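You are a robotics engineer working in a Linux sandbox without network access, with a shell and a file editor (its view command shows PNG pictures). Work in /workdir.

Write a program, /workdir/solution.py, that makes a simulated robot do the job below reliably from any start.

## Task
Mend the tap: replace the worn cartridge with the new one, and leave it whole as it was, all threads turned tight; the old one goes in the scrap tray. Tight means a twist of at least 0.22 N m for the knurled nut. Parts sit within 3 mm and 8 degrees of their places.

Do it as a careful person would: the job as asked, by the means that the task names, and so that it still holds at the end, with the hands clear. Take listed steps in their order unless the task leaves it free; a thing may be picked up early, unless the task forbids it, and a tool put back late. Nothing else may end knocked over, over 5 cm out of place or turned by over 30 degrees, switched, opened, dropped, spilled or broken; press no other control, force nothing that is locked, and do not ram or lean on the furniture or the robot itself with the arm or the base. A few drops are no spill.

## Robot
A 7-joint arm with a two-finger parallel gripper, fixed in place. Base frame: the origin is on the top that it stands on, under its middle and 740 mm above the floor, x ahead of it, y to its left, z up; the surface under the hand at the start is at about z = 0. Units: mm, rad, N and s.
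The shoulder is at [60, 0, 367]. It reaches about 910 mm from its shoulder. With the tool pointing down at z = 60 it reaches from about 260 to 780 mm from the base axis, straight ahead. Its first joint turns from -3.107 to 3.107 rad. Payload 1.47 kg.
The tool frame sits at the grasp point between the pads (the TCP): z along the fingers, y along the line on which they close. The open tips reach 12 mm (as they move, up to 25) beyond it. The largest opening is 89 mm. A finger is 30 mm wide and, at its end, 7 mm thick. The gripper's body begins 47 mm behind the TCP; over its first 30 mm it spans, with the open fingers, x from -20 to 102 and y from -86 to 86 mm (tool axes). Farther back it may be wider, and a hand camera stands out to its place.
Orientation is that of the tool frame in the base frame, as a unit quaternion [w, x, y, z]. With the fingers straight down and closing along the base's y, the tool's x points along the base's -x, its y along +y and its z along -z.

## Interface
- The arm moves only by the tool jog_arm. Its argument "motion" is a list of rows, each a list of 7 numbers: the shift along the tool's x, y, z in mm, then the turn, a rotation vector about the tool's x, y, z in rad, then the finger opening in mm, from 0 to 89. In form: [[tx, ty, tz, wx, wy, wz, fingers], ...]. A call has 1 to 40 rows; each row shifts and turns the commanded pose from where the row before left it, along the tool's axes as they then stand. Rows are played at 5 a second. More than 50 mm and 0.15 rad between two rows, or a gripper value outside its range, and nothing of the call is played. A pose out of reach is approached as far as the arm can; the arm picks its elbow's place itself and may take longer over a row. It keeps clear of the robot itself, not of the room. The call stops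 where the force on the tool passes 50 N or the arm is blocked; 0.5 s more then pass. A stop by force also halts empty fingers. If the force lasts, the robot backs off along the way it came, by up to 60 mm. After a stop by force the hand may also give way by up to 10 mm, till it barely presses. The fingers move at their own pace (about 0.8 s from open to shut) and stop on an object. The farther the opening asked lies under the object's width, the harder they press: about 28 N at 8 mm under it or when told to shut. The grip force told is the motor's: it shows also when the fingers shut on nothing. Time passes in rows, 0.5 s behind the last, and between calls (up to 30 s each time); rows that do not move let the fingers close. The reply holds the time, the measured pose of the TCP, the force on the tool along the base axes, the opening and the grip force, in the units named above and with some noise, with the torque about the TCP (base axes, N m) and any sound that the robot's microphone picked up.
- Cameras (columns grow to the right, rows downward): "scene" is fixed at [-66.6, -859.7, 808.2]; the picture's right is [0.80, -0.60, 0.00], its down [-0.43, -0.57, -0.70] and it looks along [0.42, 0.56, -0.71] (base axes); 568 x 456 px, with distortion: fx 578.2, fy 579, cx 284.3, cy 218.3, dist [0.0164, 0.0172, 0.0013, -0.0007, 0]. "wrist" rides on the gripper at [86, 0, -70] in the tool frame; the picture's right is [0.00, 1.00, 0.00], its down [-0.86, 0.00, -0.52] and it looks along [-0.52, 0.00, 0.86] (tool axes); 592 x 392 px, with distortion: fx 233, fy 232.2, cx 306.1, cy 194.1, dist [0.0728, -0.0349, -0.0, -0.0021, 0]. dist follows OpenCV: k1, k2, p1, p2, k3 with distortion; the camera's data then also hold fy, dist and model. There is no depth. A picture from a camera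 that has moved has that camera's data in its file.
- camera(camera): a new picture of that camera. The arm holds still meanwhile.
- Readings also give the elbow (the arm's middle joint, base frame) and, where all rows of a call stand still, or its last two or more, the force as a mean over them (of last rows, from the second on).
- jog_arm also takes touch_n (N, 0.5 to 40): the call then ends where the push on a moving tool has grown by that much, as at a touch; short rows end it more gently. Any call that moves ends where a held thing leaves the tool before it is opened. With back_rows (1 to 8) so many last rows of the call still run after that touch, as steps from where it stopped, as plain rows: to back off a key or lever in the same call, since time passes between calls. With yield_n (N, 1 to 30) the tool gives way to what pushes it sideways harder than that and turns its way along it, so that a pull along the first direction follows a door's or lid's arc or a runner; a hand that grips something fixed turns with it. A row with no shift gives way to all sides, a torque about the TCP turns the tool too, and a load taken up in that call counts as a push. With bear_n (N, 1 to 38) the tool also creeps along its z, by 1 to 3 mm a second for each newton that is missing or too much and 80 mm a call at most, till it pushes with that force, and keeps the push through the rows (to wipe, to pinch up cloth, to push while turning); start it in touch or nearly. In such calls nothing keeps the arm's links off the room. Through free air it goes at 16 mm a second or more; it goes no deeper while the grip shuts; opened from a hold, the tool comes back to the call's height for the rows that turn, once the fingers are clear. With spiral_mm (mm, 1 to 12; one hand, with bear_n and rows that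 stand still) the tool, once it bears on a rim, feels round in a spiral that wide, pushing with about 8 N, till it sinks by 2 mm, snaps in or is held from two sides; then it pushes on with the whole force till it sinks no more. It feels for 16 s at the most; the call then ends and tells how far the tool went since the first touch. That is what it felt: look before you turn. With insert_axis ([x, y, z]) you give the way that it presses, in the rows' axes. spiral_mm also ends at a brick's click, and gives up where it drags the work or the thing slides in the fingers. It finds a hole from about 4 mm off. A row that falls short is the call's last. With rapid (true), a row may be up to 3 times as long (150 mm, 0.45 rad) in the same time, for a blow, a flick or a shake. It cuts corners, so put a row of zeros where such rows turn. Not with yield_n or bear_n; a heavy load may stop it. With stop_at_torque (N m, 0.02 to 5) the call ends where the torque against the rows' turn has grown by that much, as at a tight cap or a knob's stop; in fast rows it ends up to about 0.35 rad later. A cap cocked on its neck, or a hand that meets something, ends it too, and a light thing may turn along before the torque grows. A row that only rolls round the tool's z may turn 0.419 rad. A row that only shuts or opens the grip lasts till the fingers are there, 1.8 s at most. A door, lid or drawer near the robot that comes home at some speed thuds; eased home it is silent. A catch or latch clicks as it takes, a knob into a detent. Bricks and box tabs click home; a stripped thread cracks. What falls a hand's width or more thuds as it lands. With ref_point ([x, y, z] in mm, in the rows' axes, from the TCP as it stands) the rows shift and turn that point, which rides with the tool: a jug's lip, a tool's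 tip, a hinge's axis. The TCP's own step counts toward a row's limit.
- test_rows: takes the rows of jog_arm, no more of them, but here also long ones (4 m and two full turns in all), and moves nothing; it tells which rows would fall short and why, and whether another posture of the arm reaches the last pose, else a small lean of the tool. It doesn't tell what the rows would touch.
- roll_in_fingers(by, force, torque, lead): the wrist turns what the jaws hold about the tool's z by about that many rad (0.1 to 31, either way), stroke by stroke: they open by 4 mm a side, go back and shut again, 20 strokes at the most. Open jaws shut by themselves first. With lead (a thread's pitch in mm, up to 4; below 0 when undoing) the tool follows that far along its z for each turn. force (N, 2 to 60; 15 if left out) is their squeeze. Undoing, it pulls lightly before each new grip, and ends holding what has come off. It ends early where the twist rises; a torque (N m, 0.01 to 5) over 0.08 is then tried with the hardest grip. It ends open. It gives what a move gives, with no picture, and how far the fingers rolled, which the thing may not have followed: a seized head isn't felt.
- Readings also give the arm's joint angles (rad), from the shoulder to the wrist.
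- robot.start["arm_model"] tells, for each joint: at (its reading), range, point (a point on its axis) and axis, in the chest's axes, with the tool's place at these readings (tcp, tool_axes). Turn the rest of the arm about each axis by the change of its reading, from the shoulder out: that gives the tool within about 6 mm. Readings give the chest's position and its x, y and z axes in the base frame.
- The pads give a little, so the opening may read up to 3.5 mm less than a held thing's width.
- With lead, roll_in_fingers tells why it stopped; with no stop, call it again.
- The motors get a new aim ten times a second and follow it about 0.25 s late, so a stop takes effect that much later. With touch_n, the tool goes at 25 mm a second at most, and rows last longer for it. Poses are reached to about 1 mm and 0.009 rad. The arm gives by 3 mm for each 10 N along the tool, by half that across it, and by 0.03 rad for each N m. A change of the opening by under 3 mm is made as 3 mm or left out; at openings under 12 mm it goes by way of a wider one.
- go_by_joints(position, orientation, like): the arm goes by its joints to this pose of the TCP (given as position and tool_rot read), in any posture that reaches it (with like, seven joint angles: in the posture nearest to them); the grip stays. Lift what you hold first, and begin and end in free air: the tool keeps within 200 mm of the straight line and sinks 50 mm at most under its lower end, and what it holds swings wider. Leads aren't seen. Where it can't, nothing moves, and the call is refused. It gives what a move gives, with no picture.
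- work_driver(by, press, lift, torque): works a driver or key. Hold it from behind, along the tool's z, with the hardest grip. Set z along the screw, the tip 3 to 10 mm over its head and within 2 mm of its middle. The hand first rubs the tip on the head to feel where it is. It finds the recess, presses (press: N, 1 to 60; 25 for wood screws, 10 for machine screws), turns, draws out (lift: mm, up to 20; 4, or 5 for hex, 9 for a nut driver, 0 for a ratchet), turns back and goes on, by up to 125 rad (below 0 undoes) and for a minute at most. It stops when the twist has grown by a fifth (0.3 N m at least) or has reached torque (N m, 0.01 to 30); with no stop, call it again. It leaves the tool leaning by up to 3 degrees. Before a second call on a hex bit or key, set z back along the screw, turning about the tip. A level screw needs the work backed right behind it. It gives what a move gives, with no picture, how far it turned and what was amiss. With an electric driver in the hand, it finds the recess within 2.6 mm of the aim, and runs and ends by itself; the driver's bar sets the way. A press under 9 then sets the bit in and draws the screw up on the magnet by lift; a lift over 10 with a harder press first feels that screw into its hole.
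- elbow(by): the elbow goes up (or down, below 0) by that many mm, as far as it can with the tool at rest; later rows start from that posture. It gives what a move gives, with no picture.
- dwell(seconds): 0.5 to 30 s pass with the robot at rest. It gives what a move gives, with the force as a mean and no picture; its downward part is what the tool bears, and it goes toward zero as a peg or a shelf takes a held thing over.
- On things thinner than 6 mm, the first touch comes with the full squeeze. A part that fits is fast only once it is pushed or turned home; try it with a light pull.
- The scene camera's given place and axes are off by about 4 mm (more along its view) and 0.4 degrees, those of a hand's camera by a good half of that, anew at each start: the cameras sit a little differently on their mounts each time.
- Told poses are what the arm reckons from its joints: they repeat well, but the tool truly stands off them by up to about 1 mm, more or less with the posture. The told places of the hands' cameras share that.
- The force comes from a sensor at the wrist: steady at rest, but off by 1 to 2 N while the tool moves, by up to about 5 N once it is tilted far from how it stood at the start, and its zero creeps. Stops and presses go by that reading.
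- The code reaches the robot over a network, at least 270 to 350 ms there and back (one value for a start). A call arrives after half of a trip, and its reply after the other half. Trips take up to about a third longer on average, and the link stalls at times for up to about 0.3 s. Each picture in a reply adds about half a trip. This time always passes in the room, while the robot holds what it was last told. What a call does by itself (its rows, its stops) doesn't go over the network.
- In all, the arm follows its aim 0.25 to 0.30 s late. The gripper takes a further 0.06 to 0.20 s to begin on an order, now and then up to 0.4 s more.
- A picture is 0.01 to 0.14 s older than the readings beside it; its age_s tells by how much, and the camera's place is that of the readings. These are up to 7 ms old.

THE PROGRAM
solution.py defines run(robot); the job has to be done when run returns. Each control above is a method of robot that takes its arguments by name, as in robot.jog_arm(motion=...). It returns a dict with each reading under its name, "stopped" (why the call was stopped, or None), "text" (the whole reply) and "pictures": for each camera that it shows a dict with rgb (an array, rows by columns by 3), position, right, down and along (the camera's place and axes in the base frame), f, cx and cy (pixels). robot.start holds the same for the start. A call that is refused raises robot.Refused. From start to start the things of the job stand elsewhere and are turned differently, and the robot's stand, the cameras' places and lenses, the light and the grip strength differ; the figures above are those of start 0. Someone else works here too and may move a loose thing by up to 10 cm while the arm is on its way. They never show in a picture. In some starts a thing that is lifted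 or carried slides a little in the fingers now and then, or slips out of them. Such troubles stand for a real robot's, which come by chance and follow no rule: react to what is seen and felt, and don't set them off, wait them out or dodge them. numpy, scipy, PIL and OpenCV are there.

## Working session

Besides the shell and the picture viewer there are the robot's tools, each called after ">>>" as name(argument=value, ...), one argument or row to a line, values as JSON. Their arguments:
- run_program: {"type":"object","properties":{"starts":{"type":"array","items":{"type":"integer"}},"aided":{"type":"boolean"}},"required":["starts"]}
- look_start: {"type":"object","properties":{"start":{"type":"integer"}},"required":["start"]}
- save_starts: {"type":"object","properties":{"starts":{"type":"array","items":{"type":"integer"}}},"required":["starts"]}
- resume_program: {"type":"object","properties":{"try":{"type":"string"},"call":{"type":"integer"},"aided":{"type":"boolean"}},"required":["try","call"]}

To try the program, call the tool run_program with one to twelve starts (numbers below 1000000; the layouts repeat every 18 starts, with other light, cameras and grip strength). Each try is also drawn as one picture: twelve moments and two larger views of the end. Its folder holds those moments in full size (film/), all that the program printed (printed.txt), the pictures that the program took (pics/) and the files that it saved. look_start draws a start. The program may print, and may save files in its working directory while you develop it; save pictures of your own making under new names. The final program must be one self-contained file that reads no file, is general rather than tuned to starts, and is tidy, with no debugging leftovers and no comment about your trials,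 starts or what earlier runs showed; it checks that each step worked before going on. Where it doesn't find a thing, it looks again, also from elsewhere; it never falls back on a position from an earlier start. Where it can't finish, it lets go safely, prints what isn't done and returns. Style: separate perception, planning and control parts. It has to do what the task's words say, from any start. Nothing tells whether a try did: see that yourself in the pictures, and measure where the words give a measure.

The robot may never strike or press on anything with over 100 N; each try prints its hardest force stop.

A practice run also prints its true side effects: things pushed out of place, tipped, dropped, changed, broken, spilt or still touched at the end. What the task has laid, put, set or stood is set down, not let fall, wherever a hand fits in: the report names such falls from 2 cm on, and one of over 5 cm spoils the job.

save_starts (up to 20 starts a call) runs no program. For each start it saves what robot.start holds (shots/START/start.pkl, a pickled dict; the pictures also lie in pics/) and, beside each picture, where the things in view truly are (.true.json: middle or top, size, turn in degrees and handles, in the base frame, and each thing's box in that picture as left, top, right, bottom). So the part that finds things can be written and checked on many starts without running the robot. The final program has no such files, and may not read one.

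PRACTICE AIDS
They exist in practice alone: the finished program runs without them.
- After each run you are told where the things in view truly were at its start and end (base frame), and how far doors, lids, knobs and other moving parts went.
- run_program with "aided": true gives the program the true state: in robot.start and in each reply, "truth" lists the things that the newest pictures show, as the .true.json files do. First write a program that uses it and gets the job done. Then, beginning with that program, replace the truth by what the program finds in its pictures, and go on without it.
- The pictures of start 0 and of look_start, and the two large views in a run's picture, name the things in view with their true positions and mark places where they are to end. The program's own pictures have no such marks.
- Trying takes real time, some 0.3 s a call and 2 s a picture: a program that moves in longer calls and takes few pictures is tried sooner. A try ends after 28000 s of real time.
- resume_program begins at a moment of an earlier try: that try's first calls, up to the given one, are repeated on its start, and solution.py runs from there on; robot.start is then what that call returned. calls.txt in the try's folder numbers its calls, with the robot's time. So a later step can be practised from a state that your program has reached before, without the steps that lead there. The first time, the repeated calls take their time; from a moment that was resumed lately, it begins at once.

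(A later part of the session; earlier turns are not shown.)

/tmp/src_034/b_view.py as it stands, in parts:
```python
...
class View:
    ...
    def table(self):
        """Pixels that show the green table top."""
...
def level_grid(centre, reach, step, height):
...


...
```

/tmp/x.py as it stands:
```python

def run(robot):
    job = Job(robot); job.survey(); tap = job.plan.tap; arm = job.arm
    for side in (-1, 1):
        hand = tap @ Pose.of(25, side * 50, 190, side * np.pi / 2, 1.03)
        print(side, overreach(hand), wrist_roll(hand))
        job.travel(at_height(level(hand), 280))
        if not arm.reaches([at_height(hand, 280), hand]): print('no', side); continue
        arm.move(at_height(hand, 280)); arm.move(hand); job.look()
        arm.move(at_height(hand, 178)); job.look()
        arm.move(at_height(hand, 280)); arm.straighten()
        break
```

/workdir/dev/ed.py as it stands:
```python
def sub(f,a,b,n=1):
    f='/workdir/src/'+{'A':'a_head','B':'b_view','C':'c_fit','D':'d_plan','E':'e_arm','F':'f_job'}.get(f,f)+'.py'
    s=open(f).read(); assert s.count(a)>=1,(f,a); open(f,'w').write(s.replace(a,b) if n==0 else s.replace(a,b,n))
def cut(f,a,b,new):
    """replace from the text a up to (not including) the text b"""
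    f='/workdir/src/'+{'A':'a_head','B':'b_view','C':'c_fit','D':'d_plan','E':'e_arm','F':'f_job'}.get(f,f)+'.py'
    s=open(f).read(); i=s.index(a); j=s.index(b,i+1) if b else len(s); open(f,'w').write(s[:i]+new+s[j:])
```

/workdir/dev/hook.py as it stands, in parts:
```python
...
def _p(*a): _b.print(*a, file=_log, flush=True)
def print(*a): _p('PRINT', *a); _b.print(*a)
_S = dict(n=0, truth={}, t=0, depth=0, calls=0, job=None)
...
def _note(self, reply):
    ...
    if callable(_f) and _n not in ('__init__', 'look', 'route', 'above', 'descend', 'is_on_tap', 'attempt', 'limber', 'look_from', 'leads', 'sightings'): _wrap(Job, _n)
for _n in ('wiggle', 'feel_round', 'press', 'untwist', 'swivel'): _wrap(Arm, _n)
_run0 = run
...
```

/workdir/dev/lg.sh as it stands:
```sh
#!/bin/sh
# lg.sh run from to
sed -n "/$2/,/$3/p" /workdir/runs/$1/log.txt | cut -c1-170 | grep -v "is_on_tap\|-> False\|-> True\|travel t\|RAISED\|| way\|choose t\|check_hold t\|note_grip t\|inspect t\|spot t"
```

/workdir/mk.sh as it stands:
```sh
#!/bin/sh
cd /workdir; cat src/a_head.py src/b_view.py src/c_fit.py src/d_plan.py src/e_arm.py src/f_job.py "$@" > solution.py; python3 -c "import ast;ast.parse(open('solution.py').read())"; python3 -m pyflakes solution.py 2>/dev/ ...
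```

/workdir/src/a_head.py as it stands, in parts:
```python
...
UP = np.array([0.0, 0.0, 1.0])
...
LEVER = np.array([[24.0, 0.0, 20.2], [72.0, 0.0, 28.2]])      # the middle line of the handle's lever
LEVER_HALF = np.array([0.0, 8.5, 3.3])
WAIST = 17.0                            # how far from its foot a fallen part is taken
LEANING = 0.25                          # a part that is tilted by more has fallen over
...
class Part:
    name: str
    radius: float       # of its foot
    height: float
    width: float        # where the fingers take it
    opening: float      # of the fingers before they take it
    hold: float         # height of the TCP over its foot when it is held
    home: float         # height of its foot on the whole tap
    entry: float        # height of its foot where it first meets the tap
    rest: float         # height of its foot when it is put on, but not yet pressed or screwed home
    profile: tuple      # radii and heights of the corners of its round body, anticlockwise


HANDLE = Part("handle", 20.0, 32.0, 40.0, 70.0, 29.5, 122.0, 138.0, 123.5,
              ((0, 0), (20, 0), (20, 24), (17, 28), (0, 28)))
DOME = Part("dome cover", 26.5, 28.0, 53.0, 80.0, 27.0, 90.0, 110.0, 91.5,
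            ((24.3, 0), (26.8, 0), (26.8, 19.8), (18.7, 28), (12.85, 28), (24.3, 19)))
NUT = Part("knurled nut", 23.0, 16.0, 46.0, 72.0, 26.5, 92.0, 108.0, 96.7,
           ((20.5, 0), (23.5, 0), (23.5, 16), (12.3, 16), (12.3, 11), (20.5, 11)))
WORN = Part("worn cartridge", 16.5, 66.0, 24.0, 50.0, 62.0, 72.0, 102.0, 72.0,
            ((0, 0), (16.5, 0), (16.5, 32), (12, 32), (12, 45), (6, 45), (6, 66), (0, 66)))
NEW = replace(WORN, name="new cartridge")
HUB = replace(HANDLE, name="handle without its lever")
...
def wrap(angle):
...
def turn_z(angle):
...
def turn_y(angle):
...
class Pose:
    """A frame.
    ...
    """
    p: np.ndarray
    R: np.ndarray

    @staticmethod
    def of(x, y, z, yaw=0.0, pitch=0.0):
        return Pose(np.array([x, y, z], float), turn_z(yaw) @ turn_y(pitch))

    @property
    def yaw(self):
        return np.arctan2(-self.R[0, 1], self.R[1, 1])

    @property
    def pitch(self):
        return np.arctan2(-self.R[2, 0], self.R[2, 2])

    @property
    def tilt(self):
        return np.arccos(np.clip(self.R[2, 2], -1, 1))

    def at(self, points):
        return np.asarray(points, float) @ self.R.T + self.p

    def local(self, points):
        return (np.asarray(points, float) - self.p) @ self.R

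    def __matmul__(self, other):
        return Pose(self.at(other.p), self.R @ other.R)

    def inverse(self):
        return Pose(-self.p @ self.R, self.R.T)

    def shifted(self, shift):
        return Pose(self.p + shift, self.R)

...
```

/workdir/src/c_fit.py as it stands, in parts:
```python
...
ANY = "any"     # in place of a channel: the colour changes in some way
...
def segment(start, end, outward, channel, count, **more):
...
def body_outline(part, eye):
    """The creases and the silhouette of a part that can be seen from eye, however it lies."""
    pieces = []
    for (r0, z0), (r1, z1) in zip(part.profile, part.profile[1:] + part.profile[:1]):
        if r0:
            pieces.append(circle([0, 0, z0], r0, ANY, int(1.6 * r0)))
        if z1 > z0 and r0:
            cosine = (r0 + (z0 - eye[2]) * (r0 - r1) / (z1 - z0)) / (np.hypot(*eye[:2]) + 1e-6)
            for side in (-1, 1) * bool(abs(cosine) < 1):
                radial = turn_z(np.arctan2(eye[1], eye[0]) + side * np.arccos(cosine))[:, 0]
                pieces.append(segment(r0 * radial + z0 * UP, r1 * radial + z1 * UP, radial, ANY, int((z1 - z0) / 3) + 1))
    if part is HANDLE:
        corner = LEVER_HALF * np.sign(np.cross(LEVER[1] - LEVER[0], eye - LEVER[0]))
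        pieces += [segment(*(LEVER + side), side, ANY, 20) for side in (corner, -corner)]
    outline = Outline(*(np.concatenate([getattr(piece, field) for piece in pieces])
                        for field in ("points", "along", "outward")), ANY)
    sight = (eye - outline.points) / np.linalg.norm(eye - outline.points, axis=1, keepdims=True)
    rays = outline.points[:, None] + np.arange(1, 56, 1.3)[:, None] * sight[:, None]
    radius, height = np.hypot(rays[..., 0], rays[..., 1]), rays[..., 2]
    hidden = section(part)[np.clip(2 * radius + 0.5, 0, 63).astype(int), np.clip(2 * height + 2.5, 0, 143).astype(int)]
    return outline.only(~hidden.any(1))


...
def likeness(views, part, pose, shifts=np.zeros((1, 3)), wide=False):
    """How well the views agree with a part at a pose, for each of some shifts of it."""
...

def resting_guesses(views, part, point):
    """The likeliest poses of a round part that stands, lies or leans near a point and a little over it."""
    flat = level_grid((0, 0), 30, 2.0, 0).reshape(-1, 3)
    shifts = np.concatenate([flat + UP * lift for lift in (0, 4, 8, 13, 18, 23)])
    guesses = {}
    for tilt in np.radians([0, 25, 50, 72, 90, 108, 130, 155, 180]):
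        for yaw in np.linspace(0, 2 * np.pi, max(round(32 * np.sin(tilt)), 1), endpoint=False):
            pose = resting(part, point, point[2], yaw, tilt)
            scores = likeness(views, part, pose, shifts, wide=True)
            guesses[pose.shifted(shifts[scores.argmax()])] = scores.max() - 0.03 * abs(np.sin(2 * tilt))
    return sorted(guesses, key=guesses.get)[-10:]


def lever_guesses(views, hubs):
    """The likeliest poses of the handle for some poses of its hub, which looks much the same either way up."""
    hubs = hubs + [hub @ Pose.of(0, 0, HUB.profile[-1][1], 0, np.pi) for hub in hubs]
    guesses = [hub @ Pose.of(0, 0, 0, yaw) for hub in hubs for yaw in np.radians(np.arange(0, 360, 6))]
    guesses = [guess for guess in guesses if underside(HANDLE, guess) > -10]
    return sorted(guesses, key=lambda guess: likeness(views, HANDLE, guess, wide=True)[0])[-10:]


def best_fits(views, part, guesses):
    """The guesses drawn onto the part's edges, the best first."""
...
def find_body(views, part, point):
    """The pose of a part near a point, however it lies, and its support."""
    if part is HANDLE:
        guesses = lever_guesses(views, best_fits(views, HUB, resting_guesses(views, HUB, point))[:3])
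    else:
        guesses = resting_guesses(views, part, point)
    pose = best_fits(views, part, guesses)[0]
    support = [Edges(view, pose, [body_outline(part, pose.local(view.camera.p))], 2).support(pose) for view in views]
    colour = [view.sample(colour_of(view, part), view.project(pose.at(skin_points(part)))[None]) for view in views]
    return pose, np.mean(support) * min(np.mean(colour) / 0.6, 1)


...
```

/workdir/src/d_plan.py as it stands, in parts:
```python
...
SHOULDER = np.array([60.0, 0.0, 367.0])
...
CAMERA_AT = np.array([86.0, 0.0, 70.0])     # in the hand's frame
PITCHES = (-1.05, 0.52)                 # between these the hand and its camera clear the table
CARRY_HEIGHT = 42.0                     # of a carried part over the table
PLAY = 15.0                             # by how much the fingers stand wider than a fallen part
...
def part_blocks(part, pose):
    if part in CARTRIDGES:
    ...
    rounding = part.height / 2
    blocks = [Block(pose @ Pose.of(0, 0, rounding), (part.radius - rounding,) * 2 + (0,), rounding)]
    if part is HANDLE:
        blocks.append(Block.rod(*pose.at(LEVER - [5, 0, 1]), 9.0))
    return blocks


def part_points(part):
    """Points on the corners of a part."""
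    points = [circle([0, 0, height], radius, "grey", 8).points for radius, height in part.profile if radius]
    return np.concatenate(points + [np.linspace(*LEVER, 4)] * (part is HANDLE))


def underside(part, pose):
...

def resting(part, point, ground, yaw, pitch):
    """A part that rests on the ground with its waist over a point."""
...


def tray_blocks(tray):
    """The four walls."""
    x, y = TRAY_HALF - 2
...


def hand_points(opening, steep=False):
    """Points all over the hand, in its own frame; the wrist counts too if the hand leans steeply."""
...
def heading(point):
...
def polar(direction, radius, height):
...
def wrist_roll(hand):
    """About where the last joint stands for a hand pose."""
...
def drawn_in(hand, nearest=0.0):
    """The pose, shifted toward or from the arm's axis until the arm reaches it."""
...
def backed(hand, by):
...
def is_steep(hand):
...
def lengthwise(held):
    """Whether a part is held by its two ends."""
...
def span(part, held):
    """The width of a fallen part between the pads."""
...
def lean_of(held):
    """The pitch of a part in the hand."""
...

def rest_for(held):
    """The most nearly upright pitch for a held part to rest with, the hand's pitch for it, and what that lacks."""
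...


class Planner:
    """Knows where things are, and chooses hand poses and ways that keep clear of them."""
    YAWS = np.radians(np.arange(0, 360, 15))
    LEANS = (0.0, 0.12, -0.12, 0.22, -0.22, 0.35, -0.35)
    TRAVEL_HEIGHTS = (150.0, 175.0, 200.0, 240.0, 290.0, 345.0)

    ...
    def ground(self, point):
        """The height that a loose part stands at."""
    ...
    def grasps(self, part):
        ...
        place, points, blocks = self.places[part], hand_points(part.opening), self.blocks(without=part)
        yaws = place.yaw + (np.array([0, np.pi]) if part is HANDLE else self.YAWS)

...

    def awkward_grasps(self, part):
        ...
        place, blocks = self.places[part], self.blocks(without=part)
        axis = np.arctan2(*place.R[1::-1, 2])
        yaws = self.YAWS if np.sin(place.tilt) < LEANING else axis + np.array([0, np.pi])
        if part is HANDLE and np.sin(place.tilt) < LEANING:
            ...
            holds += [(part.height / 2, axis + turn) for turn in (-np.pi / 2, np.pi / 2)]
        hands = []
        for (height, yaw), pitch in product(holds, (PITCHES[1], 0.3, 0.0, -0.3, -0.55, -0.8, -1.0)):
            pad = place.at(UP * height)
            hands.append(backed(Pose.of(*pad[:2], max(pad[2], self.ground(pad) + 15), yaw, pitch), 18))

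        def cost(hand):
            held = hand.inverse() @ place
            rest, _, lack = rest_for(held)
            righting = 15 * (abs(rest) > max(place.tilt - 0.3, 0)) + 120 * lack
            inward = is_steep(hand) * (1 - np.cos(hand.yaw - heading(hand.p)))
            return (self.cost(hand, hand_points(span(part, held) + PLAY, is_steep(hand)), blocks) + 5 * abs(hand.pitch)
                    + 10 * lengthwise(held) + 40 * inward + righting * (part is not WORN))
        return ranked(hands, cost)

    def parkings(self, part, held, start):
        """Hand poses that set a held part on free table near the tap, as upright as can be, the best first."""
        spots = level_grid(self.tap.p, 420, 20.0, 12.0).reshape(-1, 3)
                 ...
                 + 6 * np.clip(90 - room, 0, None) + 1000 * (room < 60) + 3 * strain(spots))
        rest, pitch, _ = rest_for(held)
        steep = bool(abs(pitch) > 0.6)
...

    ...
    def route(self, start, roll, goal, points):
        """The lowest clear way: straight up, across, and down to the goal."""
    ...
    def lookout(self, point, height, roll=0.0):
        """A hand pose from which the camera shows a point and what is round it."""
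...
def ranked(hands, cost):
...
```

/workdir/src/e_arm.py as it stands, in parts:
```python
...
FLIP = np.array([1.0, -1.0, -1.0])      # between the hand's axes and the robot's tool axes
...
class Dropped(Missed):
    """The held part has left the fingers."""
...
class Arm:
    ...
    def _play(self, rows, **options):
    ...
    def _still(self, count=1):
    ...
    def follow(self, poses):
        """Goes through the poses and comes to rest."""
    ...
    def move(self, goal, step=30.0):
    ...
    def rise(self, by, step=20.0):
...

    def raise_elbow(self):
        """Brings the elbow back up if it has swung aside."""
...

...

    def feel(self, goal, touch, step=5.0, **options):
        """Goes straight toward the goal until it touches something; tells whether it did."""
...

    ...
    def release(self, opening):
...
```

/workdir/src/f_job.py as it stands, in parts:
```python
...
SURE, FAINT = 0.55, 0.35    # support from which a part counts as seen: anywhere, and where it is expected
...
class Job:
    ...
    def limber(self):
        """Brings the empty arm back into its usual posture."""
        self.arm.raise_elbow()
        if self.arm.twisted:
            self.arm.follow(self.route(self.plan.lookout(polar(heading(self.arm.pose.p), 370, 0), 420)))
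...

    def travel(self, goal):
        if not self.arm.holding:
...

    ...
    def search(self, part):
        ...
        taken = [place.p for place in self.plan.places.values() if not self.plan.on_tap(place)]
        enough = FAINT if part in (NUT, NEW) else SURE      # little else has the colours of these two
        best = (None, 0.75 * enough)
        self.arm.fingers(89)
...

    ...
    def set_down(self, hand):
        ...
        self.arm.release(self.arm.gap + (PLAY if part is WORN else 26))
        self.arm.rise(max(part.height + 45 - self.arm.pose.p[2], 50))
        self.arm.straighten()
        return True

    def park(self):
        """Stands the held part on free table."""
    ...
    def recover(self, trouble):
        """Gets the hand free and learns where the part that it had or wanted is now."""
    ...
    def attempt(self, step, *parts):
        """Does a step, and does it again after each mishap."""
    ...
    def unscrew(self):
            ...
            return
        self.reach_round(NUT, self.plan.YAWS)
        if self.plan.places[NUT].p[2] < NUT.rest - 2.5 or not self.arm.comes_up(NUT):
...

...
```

View /tmp/m.png

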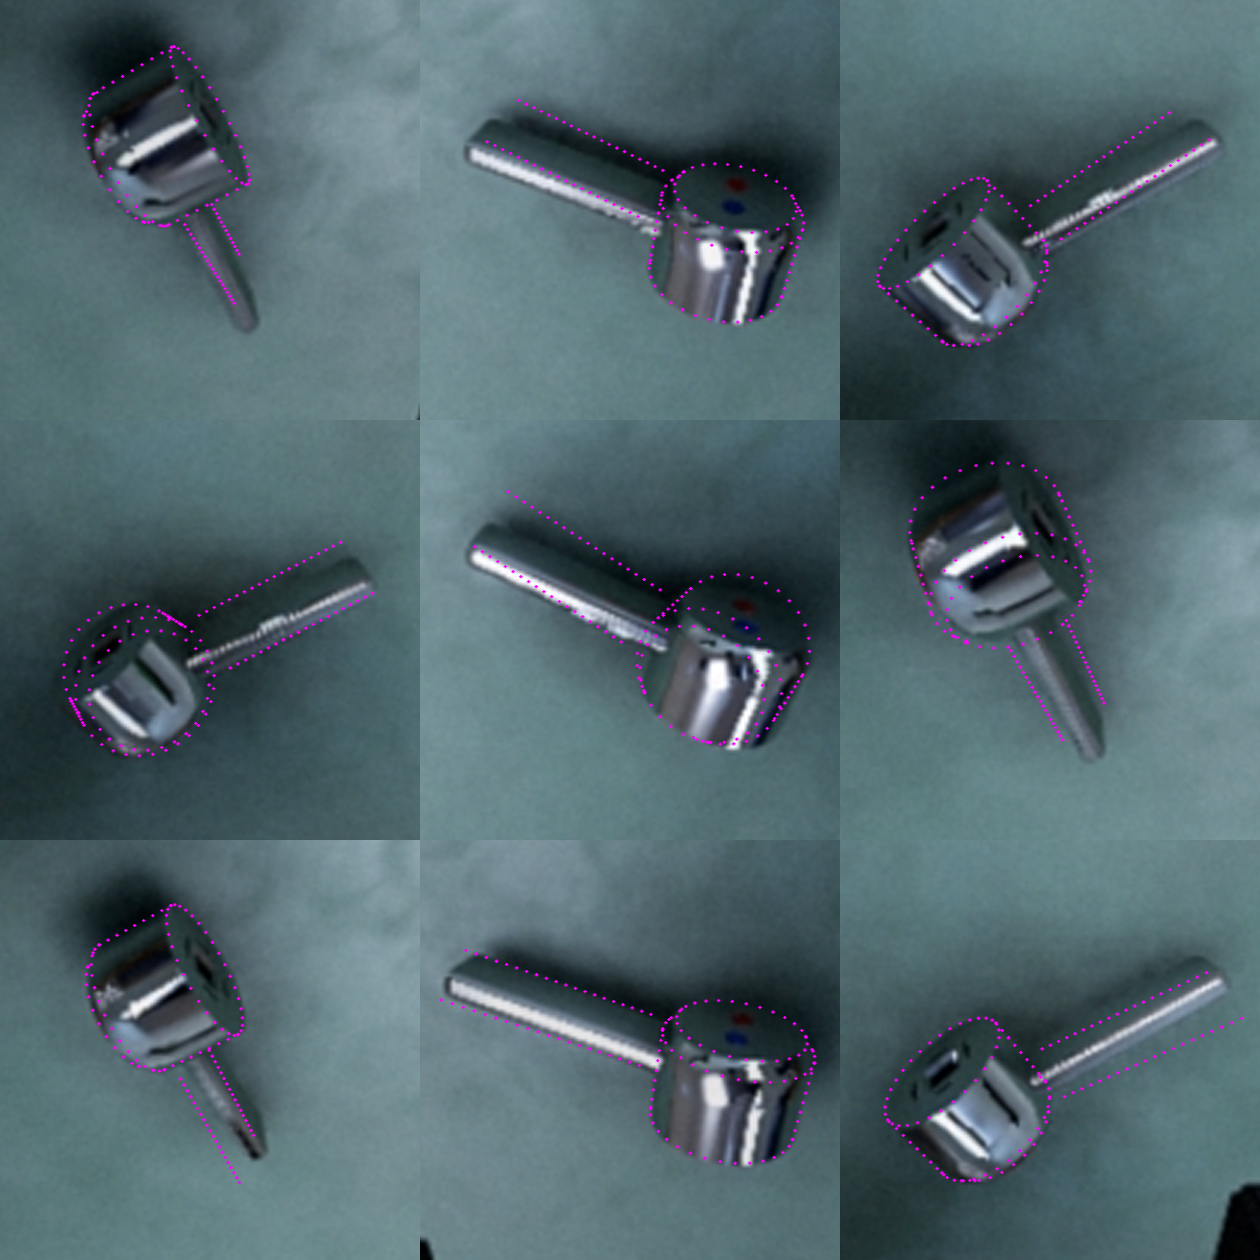

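```bash
cd /workdir && python3 - <<'EOF'
exec(open('/workdir/dev/ed.py').read())
sub('C','''        corner = LEVER_HALF * np.sign(np.cross(LEVER[1] - LEVER[0], eye - LEVER[0]))
        pieces += [segment(*(LEVER + side), side, ANY, 20) for side in (corner, -corner)]
''','''        across = LEVER_HALF * np.cross(LEVER[1] - LEVER[0], eye - LEVER[0])
        flank = LEVER_HALF * across / np.linalg.norm(across)
        pieces += [segment(*(LEVER + side), side, ANY, 20) for side in (flank, -flank)]
''')
sub('A','''LEVER_HALF = np.array([0.0, 8.5, 3.3])
''','''LEVER_HALF = np.array([0.0, 8.5, 3.3])                        # its oval section
''')
cut('C','''def resting_guesses(''','''def lever_guesses(''','''def attitudes(part):
    """Turns with which a part may rest: a round one may lean any way, the whole handle rests in four ways."""
    if part is HANDLE:
        rests = Rotation.from_euler("YXZ", [[0, 0, 0], [177, 0, 0], [0, 90, -9], [0, -90, 9]], degrees=True).as_matrix()
        counts = [48] * 4
    else:
        tilts = np.radians([0, 25, 50, 72, 90, 108, 130, 155, 180])
        rests, counts = map(turn_y, tilts), np.maximum(np.round(32 * np.sin(tilts)), 1).astype(int)
    return [turn_z(2 * np.pi * step / count) @ rest for rest, count in zip(rests, counts) for step in range(count)]


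def resting_guesses(views, part, point):
    """The likeliest poses of a part that stands, lies or leans near a point and a little over it."""
    flat = level_grid((0, 0), 30, 2.0, 0).reshape(-1, 3)
    shifts = np.concatenate([flat + UP * lift for lift in (0, 4, 8, 13, 18, 23)])
    guesses = {}
    for turn in attitudes(part):
        pose = Pose(point, turn) @ Pose.of(0, 0, -WAIST)
        pose = pose.shifted(UP * (point[2] - underside(part, pose)))
        scores = likeness(views, part, pose, shifts, wide=True)
        guesses[pose.shifted(shifts[scores.argmax()])] = scores.max() - 0.03 * abs(np.sin(2 * pose.tilt))
    return sorted(guesses, key=guesses.get)[-10:]


''')
sub('C','''    if part is HANDLE:
        guesses = lever_guesses(views, best_fits(views, HUB, resting_guesses(views, HUB, point))[:3])
    else:
        guesses = resting_guesses(views, part, point)
''','''    guesses = resting_guesses(views, part, point)
    if part is HANDLE:
        guesses += lever_guesses(views, best_fits(views, HUB, resting_guesses(views, HUB, point))[:2])
''')
cut('D','''def resting(part''','''def tray_blocks''','')
s=open('/workdir/src/d_plan.py').read()
i=s.index('def part_points'); j=s.index('def tray_blocks')
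blk=s[i:j]; open('/workdir/src/d_plan.py','w').write(s[:i]+s[j:])
sub('C','def attitudes(',blk+'def attitudes(')
sub('C','''np.linspace(*LEVER, 4)] * (part is HANDLE))''','''np.linspace(*LEVER, 4) + side * LEVER_HALF for side in (-1, 1)] * (part is HANDLE))''')
EOF
python3 dev/t20.py 032_start101:94 032_start101:142 032_start101:408 032_start101:19 032_start103:9 032_start105:9 034_start212:55 034_start214:65 037_start218:51 034_start214:61 034_start214:55 032_start101:185 032_start101:139 032_start101:182 032_start101:312;  python3 dev/t20.py 032_start101:142 032_start103:9 037_start218:51 >/dev/null
```

```text
032_start101:94 sup 0.60 tilt 90/90 err [ 1.   0.  -1.3] under -1.3 6.6s [0.45, 0.73, 0.61]
032_start101:142 sup 0.52 tilt 90/90 err [-0.2 -0.5 -1.6] under -2.1 7.0s [0.54, 0.54, 0.5]
032_start101:408 sup 0.57 tilt 90/90 err [-0.3  0.3  0.1] under -0.8 6.4s [0.46, 0.61, 0.63]
032_start101:19 sup 0.59 tilt 175/177 err [-0.6 -1.   0.9] under -0.5 6.7s [0.62, 0.59, 0.55]
032_start103:9 sup 0.62 tilt 176/177 err [-0.7 -0.9  1.2] under 0.2 6.8s [0.6, 0.61, 0.64]
032_start105:9 sup 0.55 tilt 2/0 err [ 0.4 -0.6  0.1] under -0.3 7.1s [0.57, 0.44, 0.64]
034_start212:55 sup 0.56 tilt 2/0 err [-0.1  0.3  0.4] under -0.9 7.1s [0.59, 0.62, 0.48]
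034_start214:65 sup 0.64 tilt 176/177 err [ 0.7 -0.8  0.3] under -0.7 7.0s [0.77, 0.58, 0.57]
037_start218:51 sup 0.57 tilt 0/0 err [-0.5 -0.6 -0.7] under -0.7 7.4s [0.57, 0.56, 0.6]
034_start214:61 sup 0.46 tilt 72/177 err [  80.3 -190.4   34.9] under 21.9 6.8s [0.42, 0.46, 0.5]
034_start214:55 sup 0.33 tilt 104/177 err [-5.3 15.1  4.3] under -2.1 6.8s [0.41, 0.29, 0.29]
032_start101:185 sup 0.45 tilt 76/90 err [ 154.6 -210.4   18. ] under 14.9 7.1s [0.49, 0.47, 0.39]
032_start101:139 sup 0.38 tilt 107/90 err [ 114.4 -225.5   13.4] under 3.5 7.0s [0.46, 0.43, 0.24]
032_start101:182 sup 0.40 tilt 91/90 err [ 192.  -121.6   35.2] under 3.8 6.7s [0.39, 0.39, 0.43]
032_start101:312 sup 0.39 tilt 110/90 err [ 139.1 -207.3   37.8] under 25.5 6.7s [0.4, 0.46, 0.33]
```

View /tmp/m.png

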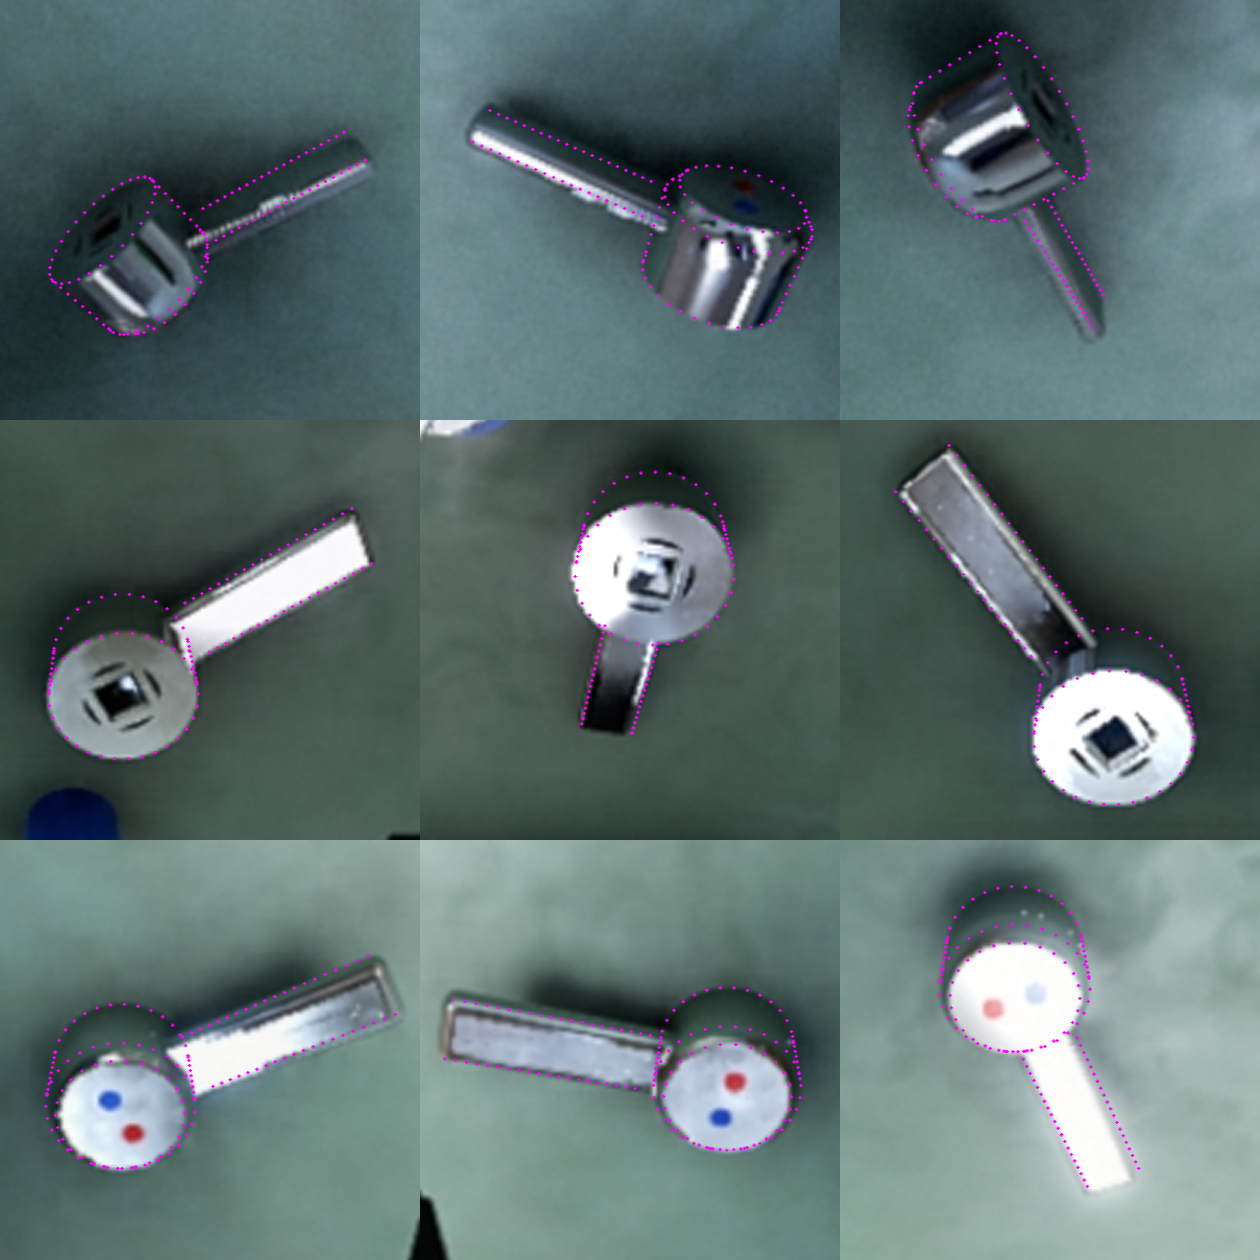

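```bash
cd /workdir && python3 - <<'EOF'
exec(open('/workdir/dev/ed.py').read())
cut('D','''def rest_for(held):''','''class Planner:''','''def rest_for(part, held):
    """The most nearly upright pitch for a held part to rest with, the hand's pitch for it, and what that lacks."""
    rests = np.pi * np.array([0.5] if lengthwise(held) else [0, 0.5, -0.5, 1])
    pitches = wrap(rests - lean_of(held))
    possible = np.clip(pitches, *PITCHES)
    lacks = np.abs(pitches - possible)
    index = np.argmax(lacks < np.where(rests == 0, part.steady, 0.15))
    return rests[index], possible[index], lacks[index]


def holds(part, place):
    """Ways to put the pads on a part as it lies: their height on it, the hand's yaw, and its pitches."""
    pitches = np.array([PITCHES[1], 0.3, 0.0, -0.3, -0.55, -0.8, -1.0])
    height, axis = min(WAIST, part.height / 2 + 3), np.arctan2(*place.R[1::-1, 2])
    if part is HANDLE and abs(place.R[2, 1]) > 0.7:     # on its side: one finger passes the lever by the hub's foot
        return [(0.0, axis, pitches[pitches <= 0]), (0.0, axis + np.pi, pitches[pitches >= 0])]
    if part is HANDLE:
        return [(height, place.yaw + turn, pitches) for turn in (0, np.pi)]
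    if np.sin(place.tilt) < LEANING:
        return [(height, yaw, pitches) for yaw in YAWS]
    endwise = [(part.height / 2, axis + turn, pitches) for turn in (-np.pi / 2, np.pi / 2) if abs(place.R[2, 2]) < 0.3]
    return endwise + [(height, axis + turn, pitches) for turn in (0, np.pi)]


''')
cut('D','''        axis = np.arctan2(*place.R[1::-1, 2])
        yaws = self.YAWS if''','''    def parkings(''','''        hands = []
        for height, yaw, pitches in holds(part, place):
            pad = place.at(UP * height)
            hands += [backed(Pose.of(*pad[:2], max(pad[2], self.ground(pad) + 15), yaw, pitch), 18) for pitch in pitches]

        def cost(hand):
            held = hand.inverse() @ place
            rest, pitch, lack = rest_for(part, held)
            on_lever = part is HANDLE and (turn_y(pitch) @ held.R)[2, 0] < -0.3
            righting = 15 * (abs(rest) > max(place.tilt - 0.3, 0)) + 120 * lack * (part is not HANDLE) + 200 * on_lever
            inward = is_steep(hand) * (1 - np.cos(hand.yaw - heading(hand.p)))
            return (self.cost(hand, hand_points(span(part, held) + PLAY, is_steep(hand)), blocks) + 5 * abs(hand.pitch)
                    + 10 * lengthwise(held) + 40 * inward + righting * (part is not WORN))
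        return ranked(hands, cost)

''')
sub('D','''        rest, pitch, _ = rest_for(held)''','''        rest, pitch, _ = rest_for(part, held)''')
sub('D','''    YAWS = np.radians(np.arange(0, 360, 15))
''','')
sub('D','''PITCHES = (''','''YAWS = np.radians(np.arange(0, 360, 15))
PITCHES = (''')
sub('D','self.YAWS','YAWS',0); sub('F','self.plan.YAWS','YAWS',0)
sub('A','''    profile: tuple ''','''    steady: float       # let go with no more tilt than this, it settles on its foot
    profile: tuple ''')
sub('A','138.0, 123.5,','138.0, 123.5, 0.65,'); sub('A','110.0, 91.5,','110.0, 91.5, 0.65,'); sub('A','108.0, 96.7,','108.0, 96.7, 0.65,'); sub('A','102.0, 72.0,','102.0, 72.0, 0.15,')
sub('F','''        self.arm.rise(max(part.height + 45 - self.arm.pose.p[2], 50))
''','''        if is_steep(hand):
            self.arm.move(drawn_in(backed(self.arm.pose, 45)), step=6.0)
        self.arm.rise(max(part.height + 45 - self.arm.pose.p[2], 50))
''')
sub('F','''        enough = FAINT if part in (NUT, NEW) else SURE      # little else has the colours of these two
        best = (None, 0.75 * enough)''','''        enough = FAINT if part in (NUT, NEW) else 0.5       # little else has the colours of these two
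        best = (None, 0.8 * enough)''')
EOF
cat > dev/x4.py <<'EOF'

# tips the part over again and again, and stands it up
def run(robot):
    job = Job(robot); arm = job.arm
    job.attempt(job.survey)
    part = PART
    for p in (HANDLE, DOME):
        job.attempt(job.pull_off, p)
        if p is part: break
    else: job.attempt(job.unscrew)
    rng = np.random.default_rng(int(job.plan.tap.p[0] * 1000) % 9999)
    for mode in MODES:
        try:
            job.attempt(job.take_loose, part)
            _b.print('held upright at t=%.0f' % _S['t'])
            if mode is None: job.park(); break
            spot = job.plan.parkings(part, job.held, arm.pose)[0]
            yaw = heading(spot.p) + (np.pi / 2 if mode[0] == 'roll' else 0)
            job.travel(Pose.of(*spot.p[:2], 120, yaw))
            n = int(abs(mode[1]) / 0.1)
            turn = [0.1 * np.sign(mode[1]), 0, 0] if mode[0] == 'roll' else [0, 0.1, 0]
            arm._play([[0, 0, 0, *turn, arm.opening]] * n + arm._still())
            hand = arm.pose
            arm.release(89)
            arm._play([[0, 0, 0, *(-np.array(turn)), arm.opening]] * n + arm._still())
            _p('FORCED DROP', mode)
            job.recover(Dropped(part))
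            _b.print(mode, 'found with tilt %.0f' % np.degrees(job.plan.places[part].tilt), end='; ')
        except Exception as e:
            _p(_tb.format_exc()); _b.print('EXC', repr(e)); break
    _b.print('t', _S['t'], 'looks', _S['n'])
EOF
cp dev/x4.py /tmp/x.py; echo "PART=HANDLE; MODES=[('roll',1.4),('pitch',1.3),('roll',-1.3),None]" >> /tmp/x.py; ./mk.sh dev/hook.py /tmp/x.py
```

```text
(no output)
```

>>> run_program(
  starts=[6,3],
  aided=true,
)

```text
start 6: the program ran to its end; ended at 700 s after 279 calls; force stops 0; side effects: none; picture: runs/041_start6/film.png
truly, at the start (base frame, mm): new cartridge middle [405.0, -6.0, 33.0], turned -123.0 degrees; dome cover middle [325.0, 200.0, 104.0], turned -90.0 degrees; tap handle middle [298.0, 200.0, 138.0], turned -90.0 degrees; scrap top [290.0, 452.0, 4.0], turned -51.0 degrees; tap leaflet middle [486.0, 315.0, 133.0], turned -89.0 degrees; scrap tray middle [290.0, 452.0, 13.0], turned -51.0 degrees
truly, at the end (base frame, mm): new cartridge middle [405.0, -6.0, 33.0], turned -123.0 degrees; dome cover middle [325.0, 200.0, 104.0], turned -90.0 degrees; tap handle middle [54.0, 208.0, 14.0], turned -125.0 degrees; worn cartridge middle [324.0, 200.0, 105.0], turned -90.0 degrees; scrap top [290.0, 452.0, 4.0], turned -51.0 degrees
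truly, parts that move: tool box lid turns from 0 (shut) to 105 (open) degrees: -0 at the start, -0 to -0 on the way, -0 at the end
held upright at t=90
('roll', 1.4) found with tilt 149; Mishap: the arm reaches no fitting pose.
Mishap: the arm reaches no fitting pose.
Mishap: the arm reaches no fitting pose.
Mishap: the arm reaches no fitting pose.
Mishap: the arm reaches no fitting pose.
EXC Trouble('the arm reaches no fitting pose')
t 696.8 looks 86

start 3: the program ran to its end; ended at 98 s after 45 calls; force stops 0; side effects: none; picture: runs/041_start3/film.png
truly, at the start (base frame, mm): new cartridge middle [480.0, -446.0, 33.0], turned -35.0 degrees; dome cover middle [400.0, -325.0, 104.0], turned 180.0 degrees; tap handle middle [400.0, -298.0, 138.0], turned 180.0 degrees; scrap top [640.0, -244.0, 4.0], turned -151.0 degrees
truly, at the end (base frame, mm): new cartridge middle [480.0, -446.0, 33.0], turned -35.0 degrees; dome cover middle [400.0, -325.0, 104.0], turned 180.0 degrees; tap handle middle [390.0, -191.0, 16.0], turned -92.0 degrees; worn cartridge middle [400.0, -324.0, 105.0], turned 180.0 degrees; scrap top [640.0, -244.0, 4.0], turned -151.0 degrees; scrap tray middle [640.0, -244.0, 13.0], turned -151.0 degrees
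held upright at t=91
EXC Dropped('the handle slipped out of the fingers')
t 97.4 looks 13
```

```bash
cd /workdir && dev/lg.sh 041_start6 "FORCED" "zzz" | grep -v "find handle\|^ *search" | head -60
```

```text
FORCED DROP ('roll', 1.4)
recover t=104 
  fallen_onto_tap t=108 handle [183.7 302.5 119.9] y158 p-0 r-1.6
    | #14 strays [[316.0, 370.0]] TRUE [54.0, 208.0, 14.0]
      | #15 body handle [315.7 370.5   0. ] sup 0.28 tilt 169 TRUE (177, array([247.8, 152.5,  10.2]))
    | #18 strays [[88.0, 258.0], [20.0, 242.0]] TRUE [54.0, 208.0, 14.0]
      | #19 body handle [ 87.7 258.5   0. ] sup 0.23 tilt 124 TRUE (177, array([ 3. , 14.8, 27. ]))
        | SHORT row 2 (row 2: the arm would meet the robot's body; short by 1.0 mm and 0.052 rad) [ 10.4 235.6 346.2]
        | SHORT row 2 (row 2: the arm would meet the robot's body; short by 1.0 mm and 0.122 rad) [ 10.4 235.4 344.9]
      | #22 body handle [ 19.7 242.5   0. ] sup 0.45 tilt 165 TRUE (177, array([-22. ,  17.3,   5.9]))
    | #25 strays [[180.0, 354.0]] TRUE [54.0, 208.0, 14.0]
      | #26 body handle [179.7 354.5   0. ] sup 0.04 tilt 44 TRUE (177, array([161.2, 180.5,  14.5]))
      | #29 body handle [183.7 302.5   0. ] sup 0.01 tilt 49 TRUE (177, array([158.7,  75.9,  32.6]))
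    | #32 strays [[269.0, 268.0], [197.0, 236.0], [305.0, -24.0], [393.0, 88.0]] TRUE [54.0, 208.0, 14.0]
      | #33 body handle [269.2 267.8   0. ] sup 0.38 tilt 91 TRUE (177, array([242.4,  37.2,  29.5]))
      | #36 body handle [197.2 235.8   0. ] sup 0.05 tilt 2 TRUE (177, array([114. ,  -3.2,  19.3]))
    | #39 strays [[263.0, -320.0], [311.0, -212.0], [239.0, -224.0], [375.0, 160.0]] TRUE [54.0, 208.0, 14.0]
      | #40 body handle [ 262.6 -319.7    0. ] sup 0.00 tilt 99 TRUE (177, array([ 201.5, -511.9,    0.4]))
      | #43 body handle [ 310.6 -211.7    0. ] sup 0.10 tilt 94 TRUE (177, array([ 221.2, -450.1,   28.2]))
    | #46 strays [[104.0, 412.0], [380.0, 200.0], [48.0, 372.0], [316.0, 376.0]] TRUE [54.0, 208.0, 14.0]
      | #47 body handle [103.8 412.3   0. ] sup 0.01 tilt 178 TRUE (177, array([ 79.2, 176.9,  28.2]))
      | #50 body handle [379.8 200.3   0. ] sup 0.29 tilt 97 TRUE (177, array([346. ,   5.3,  -0.7]))
    | #53 strays [[242.0, 371.0], [322.0, 379.0], [214.0, 483.0]] TRUE [54.0, 208.0, 14.0]
      | #54 body handle [241.8 371.5   0. ] sup 0.18 tilt 91 TRUE (177, array([207.6, 184.3,   3.6]))
      | #57 body handle [477.4 291.1  -0. ] sup 0.33 tilt 98 TRUE (177, array([443.4,  87.2,  26.6]))
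    | #60 strays [[389.0, -57.0], [293.0, -361.0], [321.0, -109.0], [417.0, -313.0]] TRUE [54.0, 208.0, 14.0]
      | #61 body handle [388.6 -56.5   0. ] sup 0.20 tilt 101 TRUE (177, array([ 341.8, -229.7,   29.3]))
        ROLL -1.744 [38.1, -167.0, 612.9]
        ROLL 1.552 [286.0, 63.8, 549.0]
      | #64 body handle [ 292.6 -360.5    0. ] sup 0.11 tilt 84 TRUE (177, array([ 219.2, -599.8,   28.7]))
      | SHORT row 30 (row 30: the arm would meet the robot's body; short by 22.0 mm and 0.122 rad) [269.7 236.9 292.2]
    | #67 strays [[131.0, -151.0], [215.0, -39.0], [259.0, -103.0], [247.0, -139.0]] TRUE [54.0, 208.0, 14.0]
      | #68 body handle [ 131.2 -151.2    0. ] sup 0.11 tilt 99 TRUE (177, array([  47.2, -325.9,   34.9]))
        ROLL -0.721 [73.9, 135.1, 631.8]
        ROLL 1.449 [87.0, 163.1, 615.1]
      | #71 body handle [215.2 -39.2   0. ] sup 0.08 tilt 64 TRUE (177, array([ 150.9, -274.5,   33.8]))
      ROLL 1.145 [-40.9, 279.9, 357.0]
    | #74 strays [[389.0, 184.0]] TRUE [54.0, 208.0, 14.0]
      ROLL 1.141 [26.0, 296.0, 371.0]
    | #75 strays [[375.0, 132.0]] TRUE [54.0, 208.0, 14.0]
        ROLL 1.323 [-23.0, 283.0, 410.2]
        ROLL -0.84 [-21.3, 256.2, 496.0]
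        | SHORT row 20 (row 20: the arm would meet the robot's body; short by 1.0 mm and 0.122 rad) [363.1 138.6 289.8]
      | #76 body handle [374.6 132.3   0. ] sup 0.40 tilt 77 TRUE (177, array([344.8, -42.2,  23.1]))
      | SHORT row 26 (row 26: the arm would meet the robot's body; short by 12.0 mm and 0.122 rad) [225.  349.6 290.2]
    | #79 strays [[40.0, 220.0], [272.0, 272.0], [276.0, 204.0], [204.0, 236.0]] TRUE [54.0, 208.0, 14.0]
        | SHORT row 4 (row 4: the arm would meet the robot's body; short by 27.0 mm and 0.035 rad) [187.8 338.  331.5]
        | SHORT row 1 (row 1: the arm would meet the robot's body; short by 22.0 mm and 0.0 rad) [187.8 338.2 331.8]
        | SHORT row 1 (row 1: the arm would meet the robot's body; short by 14.0 mm and 0.0 rad) [187.7 338.1 331. ]
      | #80 body handle [ 39.8 220.3   0. ] sup 0.31 tilt 28 TRUE (177, array([-31.9,  14.8,  -6.1]))
      | SHORT row 1 (row 1: the arm would meet the robot's body; short by 21.0 mm and 0.0 rad) [187.8 338.1 331.1]
    | #83 strays [[66.0, 223.0], [322.0, 371.0], [242.0, 427.0], [222.0, 487.0]] TRUE [54.0, 208.0, 14.0]
        | SHORT row 1 (row 1: the arm would meet the robot's body; short by 21.0 mm and 0.0 rad) [187.8 338.1 331.1]
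        | SHORT row 1 (row 1: the arm would meet the robot's body; short by 21.0 mm and 0.0 rad) [187.8 338.1 331.1]
        | SHORT row 1 (row 1: the arm would meet the robot's body; short by 22.0 mm and 0.0 rad) [187.8 338.1 331.1]
      | #84 body handle [ 65.8 223.5   0. ] sup 0.57 tilt 149 TRUE (177, array([-28.6,  15.5,   7.1]))
take_loose t=655 handle
  take_awkward t=655 handle
PRINT Mishap: the arm reaches no fitting pose.
recover t=664 
```

View /workdir/runs/041_start6/film.png

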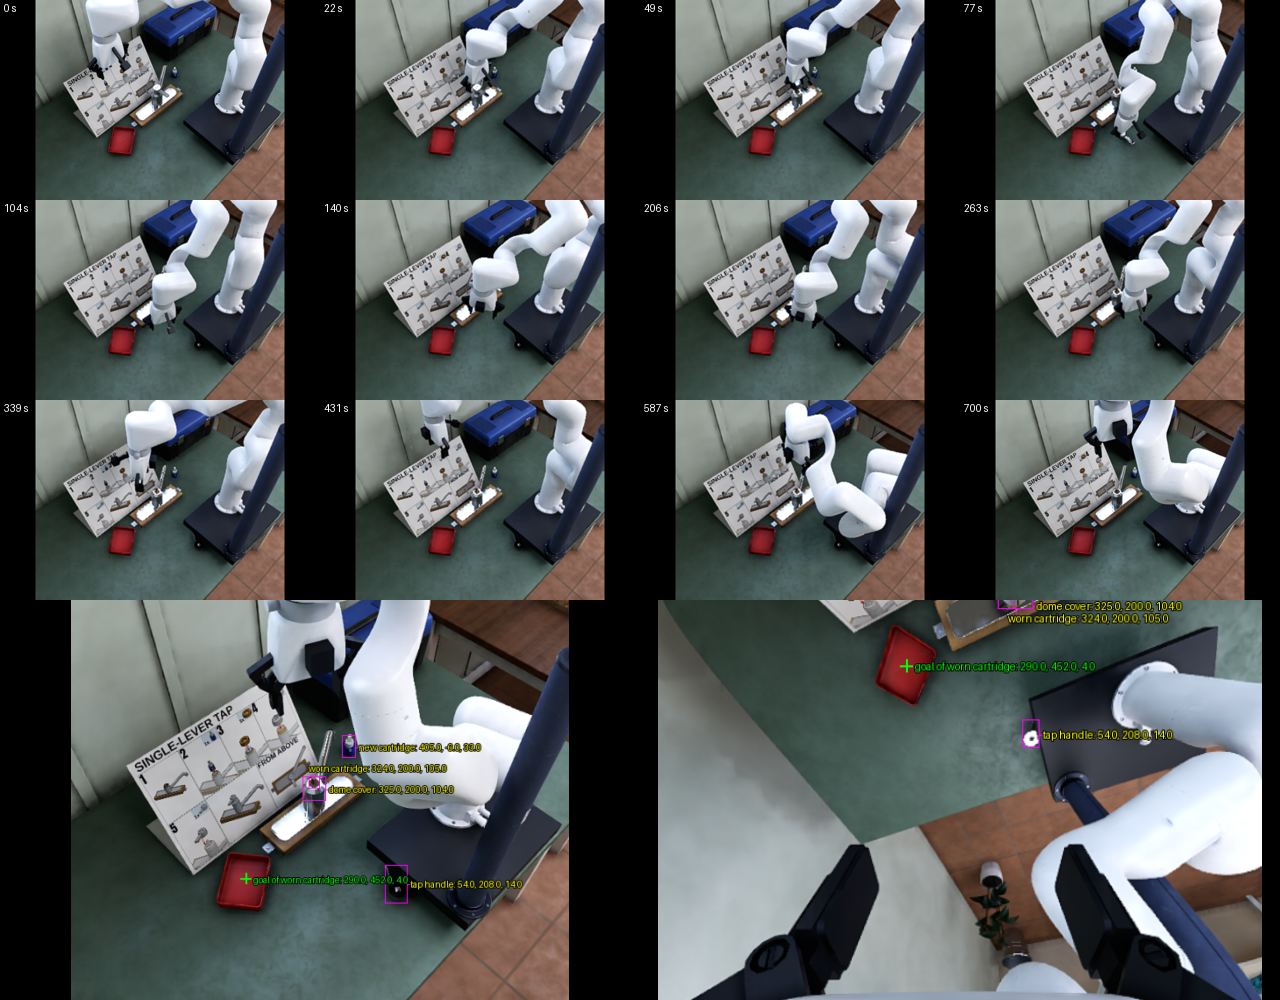

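```bash
cd /workdir && python3 - <<'EOF'
exec(open('/workdir/dev/ed.py').read())
cut('E','''    def raise_elbow(self):''','''    def feel(self''','''    @property
    def elbow_aside(self):
        return abs((self.elbow - SHOULDER) @ turn_z(heading(self.pose.p))[:, 1]) > 120

    @property
    def twisted(self):
        """Whether the forearm has turned over, as it may after the hand leant steeply."""
        return abs(self.joints[4]) > 1.7

    def raise_elbow(self):
        self._note(self.robot.elbow(by=300))

    def untwist(self, goal):
        """Goes to a pose in the arm's usual posture; the hand swings, so it has to be high over the table."""
        x, y, z, w = Rotation.from_matrix(goal.R * FLIP).as_quat()
        like = [heading(goal.p), -0.3, 0.0, 2.2, 0.0, 1.2, wrist_roll(goal)]
        self._note(self.robot.go_by_joints(position=goal.p.tolist(), orientation=[w, x, y, z], like=like))

''')
cut('F','''        self.arm.raise_elbow()
''','''    def travel(''','''        if self.arm.elbow_aside:
            self.arm.raise_elbow()
        if self.arm.twisted or self.arm.elbow_aside:
            aloft = self.plan.lookout(polar(heading(self.arm.pose.p), 370, 0), 420)
            with suppress(Unreached):
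                self.arm.follow(self.route(aloft))
            if self.arm.pose.p[2] > 300:
                self.arm.untwist(aloft)

''')
s=open('/workdir/dev/hook.py').read()
s=s.replace("'untwist', 'swivel'","'untwist', 'swivel', 'raise_elbow'")
open('/workdir/dev/hook.py','w').write(s)
s=open('/workdir/dev/x4.py').read()
s=s.replace("job.travel(Pose.of(*spot.p[:2], 120, yaw))","job.travel(Pose.of(*spot.p[:2], 120, yaw))").replace("            hand = arm.pose\n            arm.release(89)\n","""            d = arm.pose.R.T @ (UP * (mode[2] - 120)) * FLIP
            arm._play([[*(d / 5), 0, 0, 0, arm.opening]] * 5 + arm._still())
            arm.release(89)
            arm._play([[0, 0, -25, 0, 0, 0, arm.opening]] * 3 + arm._still())
            d = arm.pose.R.T @ (UP * 70) * FLIP
            arm._play([[*(d / 3), 0, 0, 0, arm.opening]] * 3 + arm._still())
""").replace("        except Exception as e:","        except Dropped as e: job.recover(e)\n        except Exception as e:")
open('/workdir/dev/x4.py','w').write(s)
EOF
cp dev/x4.py /tmp/x.py; echo "PART=HANDLE; MODES=[('roll',1.11,50),('roll',1.41,80),('roll',-1.11,50),None]" >> /tmp/x.py; ./mk.sh dev/hook.py /tmp/x.py
```

```text
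(no output)
```

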